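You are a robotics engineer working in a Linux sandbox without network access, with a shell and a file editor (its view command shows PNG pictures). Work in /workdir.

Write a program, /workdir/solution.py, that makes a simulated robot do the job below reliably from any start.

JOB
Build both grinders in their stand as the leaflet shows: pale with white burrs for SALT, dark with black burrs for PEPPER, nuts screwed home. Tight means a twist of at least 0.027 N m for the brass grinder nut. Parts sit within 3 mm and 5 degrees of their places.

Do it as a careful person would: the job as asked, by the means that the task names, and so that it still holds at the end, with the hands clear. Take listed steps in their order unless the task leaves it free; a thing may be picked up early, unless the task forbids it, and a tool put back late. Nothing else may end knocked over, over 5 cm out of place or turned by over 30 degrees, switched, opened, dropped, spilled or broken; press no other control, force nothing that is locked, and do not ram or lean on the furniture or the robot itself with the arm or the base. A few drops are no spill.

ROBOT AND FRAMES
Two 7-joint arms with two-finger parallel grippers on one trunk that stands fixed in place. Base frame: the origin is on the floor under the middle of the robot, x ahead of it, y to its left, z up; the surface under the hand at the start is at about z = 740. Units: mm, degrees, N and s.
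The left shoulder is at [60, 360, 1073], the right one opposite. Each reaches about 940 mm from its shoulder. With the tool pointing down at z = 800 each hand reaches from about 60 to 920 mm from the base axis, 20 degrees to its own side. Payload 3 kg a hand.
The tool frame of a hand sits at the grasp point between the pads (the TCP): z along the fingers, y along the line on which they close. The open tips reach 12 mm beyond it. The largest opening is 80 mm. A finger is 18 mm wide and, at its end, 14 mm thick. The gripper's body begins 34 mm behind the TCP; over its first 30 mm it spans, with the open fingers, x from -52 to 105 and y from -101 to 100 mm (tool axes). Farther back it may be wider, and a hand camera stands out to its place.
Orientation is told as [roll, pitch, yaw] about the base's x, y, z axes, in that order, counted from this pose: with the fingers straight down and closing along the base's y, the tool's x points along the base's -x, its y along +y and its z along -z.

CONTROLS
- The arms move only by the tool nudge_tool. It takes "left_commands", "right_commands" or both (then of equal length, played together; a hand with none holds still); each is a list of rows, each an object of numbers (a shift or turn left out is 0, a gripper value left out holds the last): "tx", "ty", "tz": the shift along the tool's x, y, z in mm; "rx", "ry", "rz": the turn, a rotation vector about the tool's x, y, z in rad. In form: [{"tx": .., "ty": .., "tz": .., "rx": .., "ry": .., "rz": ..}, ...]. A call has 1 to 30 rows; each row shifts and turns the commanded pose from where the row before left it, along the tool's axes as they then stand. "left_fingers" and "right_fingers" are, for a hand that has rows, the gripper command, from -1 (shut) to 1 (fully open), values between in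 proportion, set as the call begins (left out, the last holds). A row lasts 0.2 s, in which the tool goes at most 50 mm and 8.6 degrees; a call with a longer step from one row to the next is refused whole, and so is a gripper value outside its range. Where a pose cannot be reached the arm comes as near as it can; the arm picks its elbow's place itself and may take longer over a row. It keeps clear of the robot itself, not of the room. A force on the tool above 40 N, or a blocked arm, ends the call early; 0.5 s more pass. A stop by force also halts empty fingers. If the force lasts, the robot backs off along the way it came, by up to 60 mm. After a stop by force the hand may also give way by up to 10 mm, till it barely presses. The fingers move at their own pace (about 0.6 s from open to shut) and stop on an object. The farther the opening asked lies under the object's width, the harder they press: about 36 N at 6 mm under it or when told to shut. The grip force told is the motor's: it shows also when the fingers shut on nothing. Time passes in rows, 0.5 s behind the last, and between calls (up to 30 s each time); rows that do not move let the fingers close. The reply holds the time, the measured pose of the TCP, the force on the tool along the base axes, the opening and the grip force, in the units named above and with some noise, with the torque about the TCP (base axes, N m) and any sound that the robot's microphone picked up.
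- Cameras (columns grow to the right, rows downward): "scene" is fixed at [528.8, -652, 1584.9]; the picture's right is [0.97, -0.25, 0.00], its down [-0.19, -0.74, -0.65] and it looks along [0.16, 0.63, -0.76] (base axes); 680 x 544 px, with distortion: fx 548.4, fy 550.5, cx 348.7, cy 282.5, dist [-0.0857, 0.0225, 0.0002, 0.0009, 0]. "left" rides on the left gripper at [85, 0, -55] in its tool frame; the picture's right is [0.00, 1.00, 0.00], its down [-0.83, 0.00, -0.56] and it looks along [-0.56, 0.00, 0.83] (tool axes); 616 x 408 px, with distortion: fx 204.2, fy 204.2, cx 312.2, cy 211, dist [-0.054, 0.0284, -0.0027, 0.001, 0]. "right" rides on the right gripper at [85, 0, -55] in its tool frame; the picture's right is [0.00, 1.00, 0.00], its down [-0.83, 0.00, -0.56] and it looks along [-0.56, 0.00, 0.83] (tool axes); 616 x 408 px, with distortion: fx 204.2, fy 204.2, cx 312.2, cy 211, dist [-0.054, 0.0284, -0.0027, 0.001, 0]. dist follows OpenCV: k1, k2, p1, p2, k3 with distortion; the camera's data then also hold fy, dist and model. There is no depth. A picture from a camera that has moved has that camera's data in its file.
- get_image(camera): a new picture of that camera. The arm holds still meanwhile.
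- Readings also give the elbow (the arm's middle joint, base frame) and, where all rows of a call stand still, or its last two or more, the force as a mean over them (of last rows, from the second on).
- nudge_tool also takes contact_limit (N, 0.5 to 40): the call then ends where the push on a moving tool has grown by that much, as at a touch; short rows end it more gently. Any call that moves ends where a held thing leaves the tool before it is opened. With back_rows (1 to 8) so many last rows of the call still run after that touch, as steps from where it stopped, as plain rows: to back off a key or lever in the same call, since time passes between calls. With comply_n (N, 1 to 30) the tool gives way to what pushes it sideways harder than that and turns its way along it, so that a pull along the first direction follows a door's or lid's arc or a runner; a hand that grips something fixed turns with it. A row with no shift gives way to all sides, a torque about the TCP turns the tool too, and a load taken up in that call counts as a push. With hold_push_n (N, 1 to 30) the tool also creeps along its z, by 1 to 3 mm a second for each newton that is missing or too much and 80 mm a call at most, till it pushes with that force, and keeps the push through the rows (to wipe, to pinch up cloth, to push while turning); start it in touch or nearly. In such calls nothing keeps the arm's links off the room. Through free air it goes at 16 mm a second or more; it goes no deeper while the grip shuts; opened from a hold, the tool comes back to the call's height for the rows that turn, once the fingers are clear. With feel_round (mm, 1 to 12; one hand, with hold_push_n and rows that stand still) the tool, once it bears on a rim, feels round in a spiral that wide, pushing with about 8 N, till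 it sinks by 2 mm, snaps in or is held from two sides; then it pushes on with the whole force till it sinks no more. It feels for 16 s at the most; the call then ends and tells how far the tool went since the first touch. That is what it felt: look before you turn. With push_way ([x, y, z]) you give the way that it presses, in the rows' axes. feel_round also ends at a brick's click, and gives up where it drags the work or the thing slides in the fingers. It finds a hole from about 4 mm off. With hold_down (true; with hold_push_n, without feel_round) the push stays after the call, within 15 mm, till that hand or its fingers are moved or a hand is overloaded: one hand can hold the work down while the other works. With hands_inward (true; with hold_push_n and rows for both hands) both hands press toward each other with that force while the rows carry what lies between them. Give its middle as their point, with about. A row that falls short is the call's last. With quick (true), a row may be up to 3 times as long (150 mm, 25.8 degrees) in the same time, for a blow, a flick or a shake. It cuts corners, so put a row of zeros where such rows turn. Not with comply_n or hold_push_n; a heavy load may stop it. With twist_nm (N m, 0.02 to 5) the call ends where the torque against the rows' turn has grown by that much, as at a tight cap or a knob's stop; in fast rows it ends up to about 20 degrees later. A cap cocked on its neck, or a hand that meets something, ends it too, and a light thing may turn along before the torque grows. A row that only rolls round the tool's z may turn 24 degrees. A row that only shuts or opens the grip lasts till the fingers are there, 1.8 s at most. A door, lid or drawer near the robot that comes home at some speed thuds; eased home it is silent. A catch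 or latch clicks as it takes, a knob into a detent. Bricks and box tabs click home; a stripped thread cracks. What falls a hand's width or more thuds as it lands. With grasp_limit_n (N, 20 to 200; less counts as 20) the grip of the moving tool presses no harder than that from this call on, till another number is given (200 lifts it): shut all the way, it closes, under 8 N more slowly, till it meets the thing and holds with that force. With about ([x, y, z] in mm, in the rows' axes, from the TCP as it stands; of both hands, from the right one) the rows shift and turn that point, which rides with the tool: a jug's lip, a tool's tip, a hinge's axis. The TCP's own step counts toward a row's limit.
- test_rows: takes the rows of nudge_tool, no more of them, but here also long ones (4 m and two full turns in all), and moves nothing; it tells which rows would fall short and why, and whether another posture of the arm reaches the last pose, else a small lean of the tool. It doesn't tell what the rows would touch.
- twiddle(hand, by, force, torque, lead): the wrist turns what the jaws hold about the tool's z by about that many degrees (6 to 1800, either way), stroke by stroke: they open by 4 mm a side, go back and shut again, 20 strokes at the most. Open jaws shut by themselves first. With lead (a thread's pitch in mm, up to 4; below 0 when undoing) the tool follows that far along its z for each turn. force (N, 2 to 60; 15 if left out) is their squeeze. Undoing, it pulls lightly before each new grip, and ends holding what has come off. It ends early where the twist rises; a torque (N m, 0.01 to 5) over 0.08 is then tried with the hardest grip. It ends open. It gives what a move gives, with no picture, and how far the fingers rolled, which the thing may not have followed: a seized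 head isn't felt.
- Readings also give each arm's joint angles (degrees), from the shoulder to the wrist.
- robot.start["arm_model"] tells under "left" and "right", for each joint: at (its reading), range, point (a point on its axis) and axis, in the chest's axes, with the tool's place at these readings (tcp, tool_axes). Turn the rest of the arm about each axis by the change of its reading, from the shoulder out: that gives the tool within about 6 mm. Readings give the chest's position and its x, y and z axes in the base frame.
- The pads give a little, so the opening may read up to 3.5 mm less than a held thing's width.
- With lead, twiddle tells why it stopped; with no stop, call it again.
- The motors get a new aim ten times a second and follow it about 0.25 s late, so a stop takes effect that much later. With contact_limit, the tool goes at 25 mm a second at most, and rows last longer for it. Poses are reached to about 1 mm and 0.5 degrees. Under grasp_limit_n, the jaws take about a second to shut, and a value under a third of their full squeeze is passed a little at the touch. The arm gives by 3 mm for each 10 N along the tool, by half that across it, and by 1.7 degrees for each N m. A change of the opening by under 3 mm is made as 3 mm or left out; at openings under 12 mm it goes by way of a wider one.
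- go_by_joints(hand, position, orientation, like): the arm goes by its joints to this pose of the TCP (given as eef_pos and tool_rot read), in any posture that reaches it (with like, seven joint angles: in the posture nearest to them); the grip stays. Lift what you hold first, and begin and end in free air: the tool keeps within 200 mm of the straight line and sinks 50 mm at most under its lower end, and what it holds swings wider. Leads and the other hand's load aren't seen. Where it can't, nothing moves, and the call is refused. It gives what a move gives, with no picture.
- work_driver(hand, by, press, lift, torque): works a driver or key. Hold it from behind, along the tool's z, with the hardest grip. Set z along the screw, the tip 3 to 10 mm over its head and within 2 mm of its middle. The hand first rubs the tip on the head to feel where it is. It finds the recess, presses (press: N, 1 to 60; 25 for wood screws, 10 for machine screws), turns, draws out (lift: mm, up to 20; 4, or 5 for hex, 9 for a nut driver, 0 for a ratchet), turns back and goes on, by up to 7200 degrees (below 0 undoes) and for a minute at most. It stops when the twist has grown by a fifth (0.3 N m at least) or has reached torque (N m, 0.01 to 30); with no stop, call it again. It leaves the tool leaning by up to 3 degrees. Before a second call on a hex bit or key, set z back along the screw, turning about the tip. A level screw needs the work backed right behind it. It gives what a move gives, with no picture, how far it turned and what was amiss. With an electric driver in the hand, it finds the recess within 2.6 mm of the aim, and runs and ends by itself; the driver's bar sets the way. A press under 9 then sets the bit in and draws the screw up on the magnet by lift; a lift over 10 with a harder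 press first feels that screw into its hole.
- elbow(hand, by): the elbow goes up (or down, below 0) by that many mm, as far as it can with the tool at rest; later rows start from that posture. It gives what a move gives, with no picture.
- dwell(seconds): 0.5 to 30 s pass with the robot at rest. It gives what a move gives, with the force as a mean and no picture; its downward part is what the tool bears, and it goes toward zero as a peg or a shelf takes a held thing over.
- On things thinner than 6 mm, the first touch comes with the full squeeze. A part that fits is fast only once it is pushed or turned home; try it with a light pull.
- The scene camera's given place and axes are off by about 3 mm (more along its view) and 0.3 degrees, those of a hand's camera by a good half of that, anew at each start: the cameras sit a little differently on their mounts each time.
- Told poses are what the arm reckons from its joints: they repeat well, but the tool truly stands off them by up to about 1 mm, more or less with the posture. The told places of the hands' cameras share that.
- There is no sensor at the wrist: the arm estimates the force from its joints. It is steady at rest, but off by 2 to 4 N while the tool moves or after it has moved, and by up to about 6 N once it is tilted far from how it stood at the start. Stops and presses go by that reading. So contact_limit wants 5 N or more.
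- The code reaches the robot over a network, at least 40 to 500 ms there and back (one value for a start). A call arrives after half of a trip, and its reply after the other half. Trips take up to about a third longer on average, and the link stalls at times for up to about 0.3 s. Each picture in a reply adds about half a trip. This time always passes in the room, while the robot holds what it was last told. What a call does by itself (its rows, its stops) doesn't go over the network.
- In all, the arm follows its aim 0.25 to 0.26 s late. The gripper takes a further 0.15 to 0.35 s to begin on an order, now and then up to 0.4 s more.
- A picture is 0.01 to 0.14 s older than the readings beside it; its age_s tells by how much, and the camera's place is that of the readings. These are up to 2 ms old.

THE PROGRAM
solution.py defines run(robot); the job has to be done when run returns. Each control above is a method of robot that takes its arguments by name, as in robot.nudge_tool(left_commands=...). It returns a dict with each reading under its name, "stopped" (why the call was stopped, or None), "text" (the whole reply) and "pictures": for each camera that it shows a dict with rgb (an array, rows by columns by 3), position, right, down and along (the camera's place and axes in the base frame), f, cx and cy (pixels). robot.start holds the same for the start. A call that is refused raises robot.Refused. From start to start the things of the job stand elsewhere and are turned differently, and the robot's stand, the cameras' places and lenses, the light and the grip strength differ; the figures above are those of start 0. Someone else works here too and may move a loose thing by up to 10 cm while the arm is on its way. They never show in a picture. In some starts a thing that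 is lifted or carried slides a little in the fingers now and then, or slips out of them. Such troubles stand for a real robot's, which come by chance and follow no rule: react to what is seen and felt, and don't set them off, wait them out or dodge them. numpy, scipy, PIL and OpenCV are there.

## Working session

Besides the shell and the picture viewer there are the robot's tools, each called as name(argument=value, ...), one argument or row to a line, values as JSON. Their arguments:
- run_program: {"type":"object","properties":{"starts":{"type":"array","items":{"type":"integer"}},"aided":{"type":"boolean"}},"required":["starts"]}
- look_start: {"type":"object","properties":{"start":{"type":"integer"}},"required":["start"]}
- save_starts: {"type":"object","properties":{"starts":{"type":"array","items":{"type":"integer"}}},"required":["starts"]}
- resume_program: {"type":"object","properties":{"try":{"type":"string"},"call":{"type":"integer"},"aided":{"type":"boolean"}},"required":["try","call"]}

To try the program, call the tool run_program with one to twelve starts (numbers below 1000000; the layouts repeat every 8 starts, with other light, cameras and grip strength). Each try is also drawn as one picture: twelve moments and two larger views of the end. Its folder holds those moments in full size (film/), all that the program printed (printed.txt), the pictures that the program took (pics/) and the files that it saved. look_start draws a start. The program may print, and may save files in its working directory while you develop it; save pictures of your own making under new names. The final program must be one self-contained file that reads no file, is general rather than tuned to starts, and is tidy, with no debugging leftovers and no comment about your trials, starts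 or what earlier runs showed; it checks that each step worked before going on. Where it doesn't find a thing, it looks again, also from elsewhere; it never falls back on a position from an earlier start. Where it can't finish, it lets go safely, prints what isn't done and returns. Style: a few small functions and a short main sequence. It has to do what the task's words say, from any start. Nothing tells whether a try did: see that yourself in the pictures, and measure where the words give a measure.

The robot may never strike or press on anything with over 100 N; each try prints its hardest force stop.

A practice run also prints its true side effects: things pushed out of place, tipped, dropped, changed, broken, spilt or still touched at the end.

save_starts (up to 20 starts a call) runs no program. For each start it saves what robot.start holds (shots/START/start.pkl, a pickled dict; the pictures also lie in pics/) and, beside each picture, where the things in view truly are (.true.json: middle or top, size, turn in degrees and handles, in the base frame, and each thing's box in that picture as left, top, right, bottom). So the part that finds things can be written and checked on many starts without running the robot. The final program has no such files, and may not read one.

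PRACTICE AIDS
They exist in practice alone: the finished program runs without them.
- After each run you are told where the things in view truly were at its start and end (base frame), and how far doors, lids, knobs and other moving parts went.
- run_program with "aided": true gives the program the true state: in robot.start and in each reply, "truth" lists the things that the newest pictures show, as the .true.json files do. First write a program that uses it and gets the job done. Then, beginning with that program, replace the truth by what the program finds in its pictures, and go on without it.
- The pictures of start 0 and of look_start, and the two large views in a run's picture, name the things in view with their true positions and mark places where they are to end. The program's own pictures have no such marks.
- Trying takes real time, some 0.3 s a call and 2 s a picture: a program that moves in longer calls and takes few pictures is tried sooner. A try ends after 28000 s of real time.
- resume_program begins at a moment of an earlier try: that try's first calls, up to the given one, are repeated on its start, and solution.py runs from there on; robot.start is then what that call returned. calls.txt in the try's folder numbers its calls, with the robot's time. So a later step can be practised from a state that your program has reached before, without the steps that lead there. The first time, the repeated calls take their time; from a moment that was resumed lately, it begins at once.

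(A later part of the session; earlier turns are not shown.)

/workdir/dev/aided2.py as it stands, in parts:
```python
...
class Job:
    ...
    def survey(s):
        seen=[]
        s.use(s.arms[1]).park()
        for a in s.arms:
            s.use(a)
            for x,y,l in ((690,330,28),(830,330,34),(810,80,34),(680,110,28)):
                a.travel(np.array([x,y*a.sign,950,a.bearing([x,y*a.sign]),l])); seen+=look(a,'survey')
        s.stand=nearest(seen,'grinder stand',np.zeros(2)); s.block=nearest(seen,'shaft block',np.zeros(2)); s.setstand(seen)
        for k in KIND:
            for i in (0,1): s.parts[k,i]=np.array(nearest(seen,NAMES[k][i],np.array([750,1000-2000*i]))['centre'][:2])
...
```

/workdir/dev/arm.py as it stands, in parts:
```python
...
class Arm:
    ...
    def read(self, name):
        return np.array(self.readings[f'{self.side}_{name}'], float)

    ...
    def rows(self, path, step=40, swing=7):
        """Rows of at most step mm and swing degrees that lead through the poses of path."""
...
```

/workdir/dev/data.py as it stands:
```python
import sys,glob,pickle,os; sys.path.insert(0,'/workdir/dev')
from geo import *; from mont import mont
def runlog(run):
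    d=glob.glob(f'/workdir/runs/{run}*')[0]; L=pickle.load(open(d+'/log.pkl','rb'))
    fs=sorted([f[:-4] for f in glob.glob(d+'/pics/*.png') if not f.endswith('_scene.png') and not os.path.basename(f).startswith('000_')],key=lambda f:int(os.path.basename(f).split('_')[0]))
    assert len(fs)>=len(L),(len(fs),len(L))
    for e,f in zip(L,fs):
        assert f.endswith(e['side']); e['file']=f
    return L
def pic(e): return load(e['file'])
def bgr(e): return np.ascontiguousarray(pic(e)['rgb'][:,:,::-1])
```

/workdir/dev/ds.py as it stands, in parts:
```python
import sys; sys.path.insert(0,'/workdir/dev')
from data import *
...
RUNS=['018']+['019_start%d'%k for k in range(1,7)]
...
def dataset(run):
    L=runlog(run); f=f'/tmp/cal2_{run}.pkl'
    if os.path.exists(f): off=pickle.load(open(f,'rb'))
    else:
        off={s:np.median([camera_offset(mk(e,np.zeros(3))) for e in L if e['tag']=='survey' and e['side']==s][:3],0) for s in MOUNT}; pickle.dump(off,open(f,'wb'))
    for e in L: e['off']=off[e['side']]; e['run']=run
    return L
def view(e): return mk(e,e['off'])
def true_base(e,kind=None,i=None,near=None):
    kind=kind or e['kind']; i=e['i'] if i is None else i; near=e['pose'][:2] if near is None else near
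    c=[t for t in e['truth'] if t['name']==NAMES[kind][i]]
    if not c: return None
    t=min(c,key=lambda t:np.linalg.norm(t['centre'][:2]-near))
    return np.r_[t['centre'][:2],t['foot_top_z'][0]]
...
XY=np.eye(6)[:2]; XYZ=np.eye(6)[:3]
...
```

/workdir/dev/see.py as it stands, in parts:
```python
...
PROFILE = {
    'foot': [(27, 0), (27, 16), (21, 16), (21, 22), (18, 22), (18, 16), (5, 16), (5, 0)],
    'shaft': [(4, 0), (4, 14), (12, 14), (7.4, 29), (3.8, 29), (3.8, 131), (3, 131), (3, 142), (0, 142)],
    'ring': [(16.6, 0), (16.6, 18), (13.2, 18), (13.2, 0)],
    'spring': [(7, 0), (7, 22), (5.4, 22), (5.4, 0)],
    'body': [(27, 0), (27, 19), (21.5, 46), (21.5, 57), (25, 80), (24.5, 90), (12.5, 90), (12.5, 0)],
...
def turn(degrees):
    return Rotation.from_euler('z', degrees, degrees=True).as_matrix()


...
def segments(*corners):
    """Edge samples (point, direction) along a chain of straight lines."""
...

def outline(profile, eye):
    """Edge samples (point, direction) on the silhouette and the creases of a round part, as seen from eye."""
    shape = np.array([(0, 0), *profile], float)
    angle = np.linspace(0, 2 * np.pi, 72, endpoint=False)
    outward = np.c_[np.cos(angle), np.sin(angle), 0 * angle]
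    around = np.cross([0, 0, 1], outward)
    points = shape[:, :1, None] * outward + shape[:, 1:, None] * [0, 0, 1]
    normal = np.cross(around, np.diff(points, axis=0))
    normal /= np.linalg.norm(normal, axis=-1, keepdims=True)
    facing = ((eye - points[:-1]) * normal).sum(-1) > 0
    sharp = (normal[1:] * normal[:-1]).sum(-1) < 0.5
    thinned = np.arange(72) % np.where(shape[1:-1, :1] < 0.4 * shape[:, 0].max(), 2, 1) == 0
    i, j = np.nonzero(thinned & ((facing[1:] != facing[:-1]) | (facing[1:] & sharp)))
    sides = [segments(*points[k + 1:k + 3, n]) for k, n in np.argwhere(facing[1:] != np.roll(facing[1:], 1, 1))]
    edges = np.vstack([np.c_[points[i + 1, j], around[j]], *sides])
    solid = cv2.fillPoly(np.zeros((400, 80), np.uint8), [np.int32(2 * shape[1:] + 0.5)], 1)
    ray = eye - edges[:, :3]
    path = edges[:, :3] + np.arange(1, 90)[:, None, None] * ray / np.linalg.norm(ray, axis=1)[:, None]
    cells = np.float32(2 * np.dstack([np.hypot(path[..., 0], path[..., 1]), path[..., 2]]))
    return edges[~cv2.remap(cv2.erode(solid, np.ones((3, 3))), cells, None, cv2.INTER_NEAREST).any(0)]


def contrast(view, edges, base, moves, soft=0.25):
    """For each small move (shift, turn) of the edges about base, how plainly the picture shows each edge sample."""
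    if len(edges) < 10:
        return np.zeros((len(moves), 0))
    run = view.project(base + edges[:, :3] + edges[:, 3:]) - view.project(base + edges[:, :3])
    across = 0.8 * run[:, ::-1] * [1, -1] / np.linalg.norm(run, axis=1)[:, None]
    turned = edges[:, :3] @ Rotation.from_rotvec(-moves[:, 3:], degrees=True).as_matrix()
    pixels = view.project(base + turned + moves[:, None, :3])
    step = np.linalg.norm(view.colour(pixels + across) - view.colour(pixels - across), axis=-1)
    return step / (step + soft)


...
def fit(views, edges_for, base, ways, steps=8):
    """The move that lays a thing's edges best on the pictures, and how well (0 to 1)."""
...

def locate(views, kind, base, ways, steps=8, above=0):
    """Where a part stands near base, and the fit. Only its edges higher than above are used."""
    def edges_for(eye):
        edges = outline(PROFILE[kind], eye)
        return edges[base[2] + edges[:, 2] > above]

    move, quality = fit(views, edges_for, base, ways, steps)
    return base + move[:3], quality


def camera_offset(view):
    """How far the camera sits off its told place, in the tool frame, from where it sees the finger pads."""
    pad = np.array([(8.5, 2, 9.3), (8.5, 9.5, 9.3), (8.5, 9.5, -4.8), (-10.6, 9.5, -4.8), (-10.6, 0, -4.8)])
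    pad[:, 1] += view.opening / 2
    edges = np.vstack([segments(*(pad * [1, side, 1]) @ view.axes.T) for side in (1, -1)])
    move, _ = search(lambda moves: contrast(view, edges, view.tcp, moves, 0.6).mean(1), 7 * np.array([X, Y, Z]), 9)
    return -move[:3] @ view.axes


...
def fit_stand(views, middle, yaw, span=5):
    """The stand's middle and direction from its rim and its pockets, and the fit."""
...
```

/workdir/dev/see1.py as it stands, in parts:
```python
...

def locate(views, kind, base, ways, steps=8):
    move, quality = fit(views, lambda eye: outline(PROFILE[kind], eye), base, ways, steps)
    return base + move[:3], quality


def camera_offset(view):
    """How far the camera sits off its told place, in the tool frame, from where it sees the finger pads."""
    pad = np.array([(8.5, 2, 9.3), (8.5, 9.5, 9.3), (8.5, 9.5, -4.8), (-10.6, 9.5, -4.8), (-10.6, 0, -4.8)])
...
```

View /tmp/a.png

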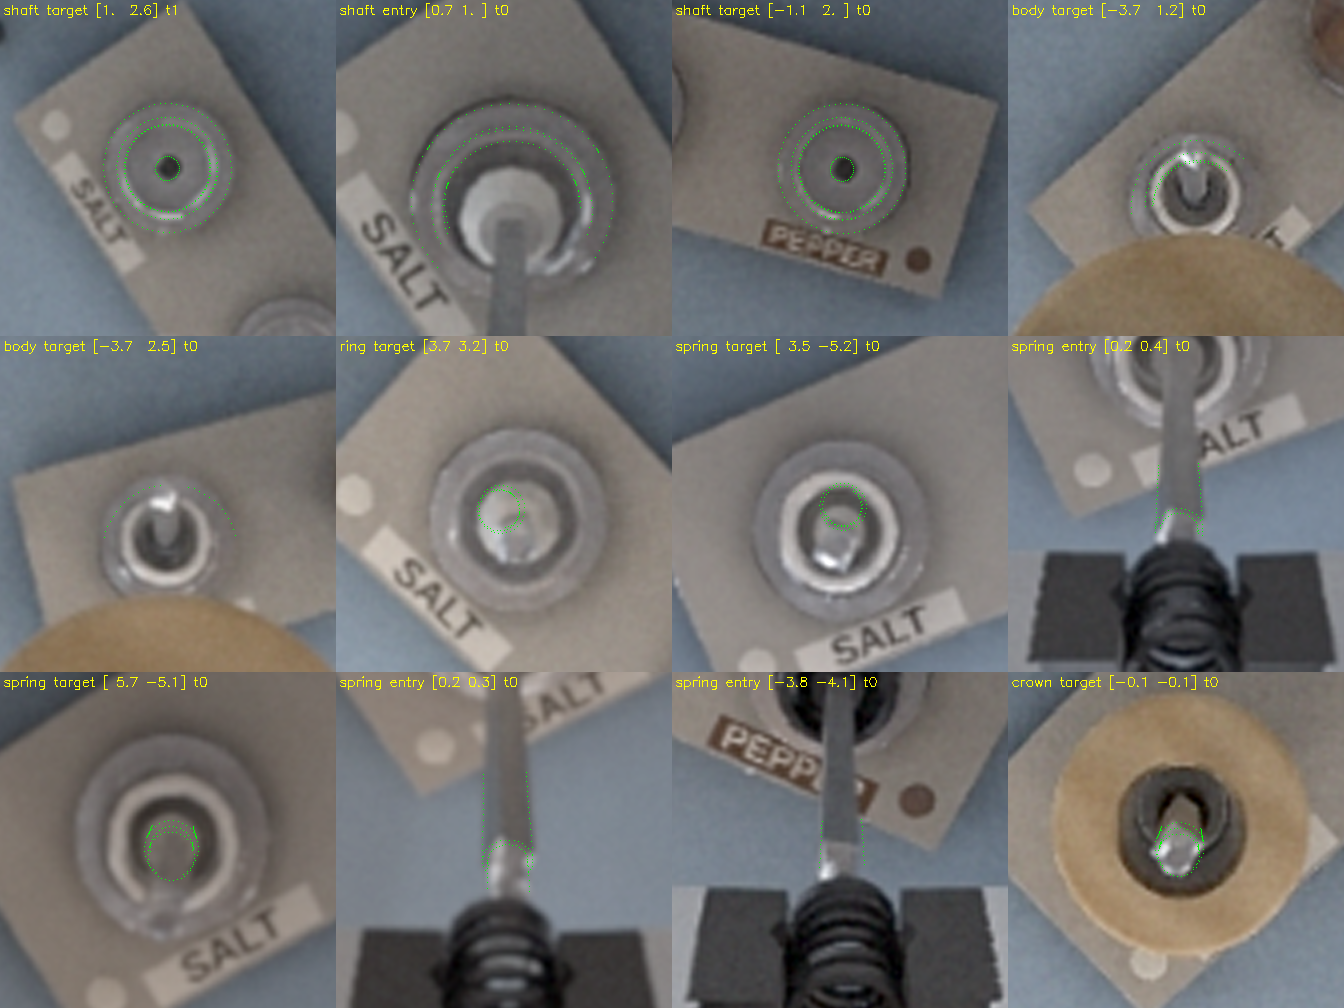

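```bash
cd /workdir; python - <<'E'
s=open('dev/see.py').read()
old=s[s.index('def outline('):s.index('def contrast(')]
s=s.replace(old,'''def creases(profile, eye):
    """Edge samples (point, direction) on the silhouette and the sharp rims of a round part, as seen from eye."""
    shape = np.array([(0, profile[0][1]), *profile], float)
    angle = np.linspace(0, 2 * np.pi, 72, endpoint=False)
    outward = np.c_[np.cos(angle), np.sin(angle), 0 * angle]
    around = np.cross([0, 0, 1], outward)
    points = shape[:, :1, None] * outward + shape[:, 1:, None] * [0, 0, 1]
    normal = np.cross(around, np.diff(points, axis=0))
    normal /= np.linalg.norm(normal, axis=-1, keepdims=True)
    facing = ((eye - points[:-1]) * normal).sum(-1) > 0
    sharp = (normal[1:] * normal[:-1]).sum(-1) < 0.5
    thinned = np.arange(72) % np.where(shape[1:-1, :1] < 0.4 * shape[:, 0].max(), 2, 1) == 0
    i, j = np.nonzero(thinned & ((facing[1:] != facing[:-1]) | (facing[1:] & sharp)))
    sides = [segments(*points[k + 1:k + 3, n]) for k, n in np.argwhere(facing[1:] != np.roll(facing[1:], 1, 1))]
    return np.vstack([np.c_[points[i + 1, j], around[j]], *sides])


def outline(profiles, eye):
    """The edge samples that eye can see of round parts on one axis."""
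    edges = np.vstack([creases(profile, eye) for profile in profiles])
    solid = np.zeros((400, 80), np.uint8)
    for profile in profiles:
        cv2.fillPoly(solid, [np.int32(2 * np.array(profile) + 0.5)], 1)
    ray = eye - edges[:, :3]
    path = edges[:, :3] + np.arange(1, 90)[:, None, None] * ray / np.linalg.norm(ray, axis=1)[:, None]
    cells = np.float32(2 * np.dstack([np.hypot(path[..., 0], path[..., 1]), path[..., 2]]))
    return edges[~cv2.remap(cv2.erode(solid, np.ones((3, 3))), cells, None, cv2.INTER_NEAREST).any(0)]


''')
old=s[s.index('def locate('):s.index('def camera_offset')]
s=s.replace(old,'''def locate(views, kind, base, ways, steps=8):
    """Where the underside of a part is, looked for round base, and the fit."""
    move, quality = fit(views, lambda eye: outline([PROFILE[kind]], eye), base, ways, steps)
    return base + move[:3], quality


''')
open('dev/see.py','w').write(s)
E
cat > /tmp/t2.py <<'E'
import sys; sys.path.insert(0,'/workdir/dev')
from ds import *
np.set_printoptions(precision=1)
TIPS={'foot':9.5,'shaft':104,'ring':3.5,'spring':4.5,'body':70,'crown':9,'nut':3.5}
SEAT={'foot':754,'shaft':759,'ring':770,'spring':785,'body':770,'crown':853,'nut':897.5}; K=list(SEAT)
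def stack(kinds,eye):
    E=outline([np.add(PROFILE[k],(0,SEAT[k]-740)) for k in kinds],eye); return E[E[:,2]>22]
for kind in K[1:]:
  built=K[:K.index(kind)]; gk={'crown':'shaft','nut':'crown','spring':'shaft','ring':'shaft'}.get(kind,'foot'); print('==',kind); rows=[]
  for run in RUNS:
    L=dataset(run)
    for i in (0,1):
        row=[]; vs=[]
        for e in L:
            if e.get('kind')==kind and e['i']==i and e['tag'] in('target','entry'):
                v=view(e); l=np.radians(e['pose'][4])
                b=np.r_[e['pose'][:2],e['pose'][2]-(TIPS[kind]+12*np.cos(l)+9*np.sin(l))]
                r,h=np.max(PROFILE[kind],0); v.screens=[(b-[r,r,0],b+[r,r,h])]
                near=[x for x in L if x.get('kind')==kind and x['i']==i and x['tag']=='entry']
                if not near: continue
                tb=true_base(e,gk,i,near[0]['pose'][:2]); st=[t for t in e['truth'] if t['name']=='grinder stand']
                if st: st0=st[0]
                if tb is None: tb=tb0
                tb0=tb
                m,y,qs=fit_stand([v],np.r_[st0['centre'][:2],740.]+[1.5,-1.5,0],st0['yaw']+1); pk=m+turn(y)@[50*(2*i-1),0,0]
                mv,q=fit([v],lambda eye:stack(built,eye),pk,2*XY,4); row+=[*(pk-tb)[:2],qs,*(pk+mv[:3]-tb)[:2],q]
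        if len(row)==12: rows.append(row)
  R=np.array(rows); H=lambda a:np.hypot(*a.T).round(1)
  print(' T stand-truth',H(R[:,0:2]),'q',R[:,2].min().round(2)); print(' T stack-truth',H(R[:,3:5]),'q',R[:,5].min().round(2))
  print(' E stand-truth',H(R[:,6:8]),'q',(R[:,8]*100).astype(int)); print(' E stack-truth',H(R[:,9:11]),'q',(R[:,11]*100).astype(int)); print(' E-T stack    ',H(R[:,9:11]-R[:,3:5]))
E
python /tmp/t2.py
```

```text
== shaft
 T stand-truth [0.5 0.4 0.5 1.5 2.6 2.2 0.7 1.4 0.9 1.2 1.1 0.9 0.3 1.2] q 0.43
 T stack-truth [1.4 1.7 0.2 0.5 2.8 2.2 1.1 2.2 1.7 1.3 1.2 1.  1.  1.4] q 0.38
 E stand-truth [1.3 1.2 1.1 0.9 2.4 0.5 1.7 1.6 0.8 0.9 0.9 0.8 1.4 0.4] q [50 53 55 51 50 50 51 51 55 49 48 51 49 48]
 E stack-truth [1.  1.1 0.1 0.1 1.2 0.7 0.4 0.9 0.6 0.6 0.9 0.3 0.6 0.9] q [49 50 47 51 50 47 55 49 58 55 52 46 51 46]
 E-T stack     [0.5 0.7 0.2 0.6 1.6 1.5 0.9 1.4 1.1 0.8 0.4 0.7 0.5 0.6]
== ring
 T stand-truth [1.  0.9 0.5 0.6 3.3 1.3 0.2 1.5 1.4 1.7 0.6 0.1 1.4] q 0.47
 T stack-truth [0.6 0.6 0.5 0.5 1.8 1.1 1.1 1.2 0.7 0.9 0.3 0.6 0.9] q 0.48
 E stand-truth [1.5 1.6 1.1 1.1 2.8 2.5 1.7 2.8 0.2 2.6 2.3 1.5 2.8] q [49 49 51 50 48 50 50 47 52 50 48 45 44]
 E stack-truth [1.2 0.8 0.7 0.8 1.4 1.5 0.8 1.8 0.7 1.5 0.1 0.9 0.7] q [54 47 51 50 44 54 48 54 50 56 48 49 42]
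 E-T stack     [0.6 0.6 0.3 0.4 0.5 1.  0.4 1.1 0.1 1.  0.3 0.7 0.5]
== spring
 T stand-truth [1.2 0.9 0.9 1.7 0.5 0.3 1.1 1.5 1.2 0.7 0.6 1.3] q 0.46
 T stack-truth [0.7 0.8 1.1 2.  0.4 1.  0.5 0.8 1.2 0.1 0.9 1. ] q 0.47
 E stand-truth [2.  1.2 1.1 1.9 1.4 1.7 1.2 2.5 2.2 1.6 1.7 2.5] q [50 49 48 49 51 50 43 52 50 47 44 45]
 E stack-truth [0.7 0.4 0.5 1.6 0.8 0.3 0.9 0.3 0.4 0.4 0.8 0.8] q [58 51 51 49 57 46 52 49 57 46 50 47]
 E-T stack     [0.1 0.3 1.6 0.4 0.5 0.8 0.6 0.6 0.8 0.3 0.3 0.3]
== body
 T stand-truth [1.  0.8 1.1 1.4 1.  1.7 1.5 1.  1.1 1.3 0.9 1. ] q 0.36
 T stack-truth [1.3 1.1 2.4 2.2 1.6 1.2 1.2 1.2 1.5 1.1 1.2 1. ] q 0.43
 E stand-truth [2.5 1.3 2.2 0.8 1.5 1.1 1.7 1.6 2.6 0.9 0.9 4.5] q [34 50 29 47 31 50 32 48 32 53 27 47]
 E stack-truth [0.7 0.2 0.8 0.6 0.8 0.9 1.  0.3 0.2 0.2 0.6 6.2] q [49 59 56 55 52 63 52 55 50 58 50 27]
 E-T stack     [1.  1.  2.8 1.6 0.9 0.8 1.  0.9 1.3 1.1 1.6 6.3]
== crown
 T stand-truth [1.5 0.9 0.7 1.1 0.8 1.4 1.7 7.1] q 0.31
 T stack-truth [0.5 0.9 0.7 0.9 0.4 0.3 0.3 6.7] q 0.35
 E stand-truth [2.1 0.7 1.3 0.8 1.6 2.5 1.8 2.1] q [36 37 35 35 39 40 35 35]
 E stack-truth [0.2 2.2 0.8 1.  0.2 1.3 0.3 1.8] q [44 47 43 44 44 44 45 41]
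 E-T stack     [0.3 1.4 0.1 0.9 0.2 1.1 0.7 7.3]
== nut
 T stand-truth [2.5 1.3 2.  1.7] q 0.29
 T stack-truth [0.8 0.7 0.9 0.4] q 0.55
 E stand-truth [2.8 0.4 2.3 1.7] q [29 30 29 32]
 E stack-truth [0.6 1.5 0.5 2.1] q [47 44 50 48]
 E-T stack     [0.3 1.  0.5 2.4]
```

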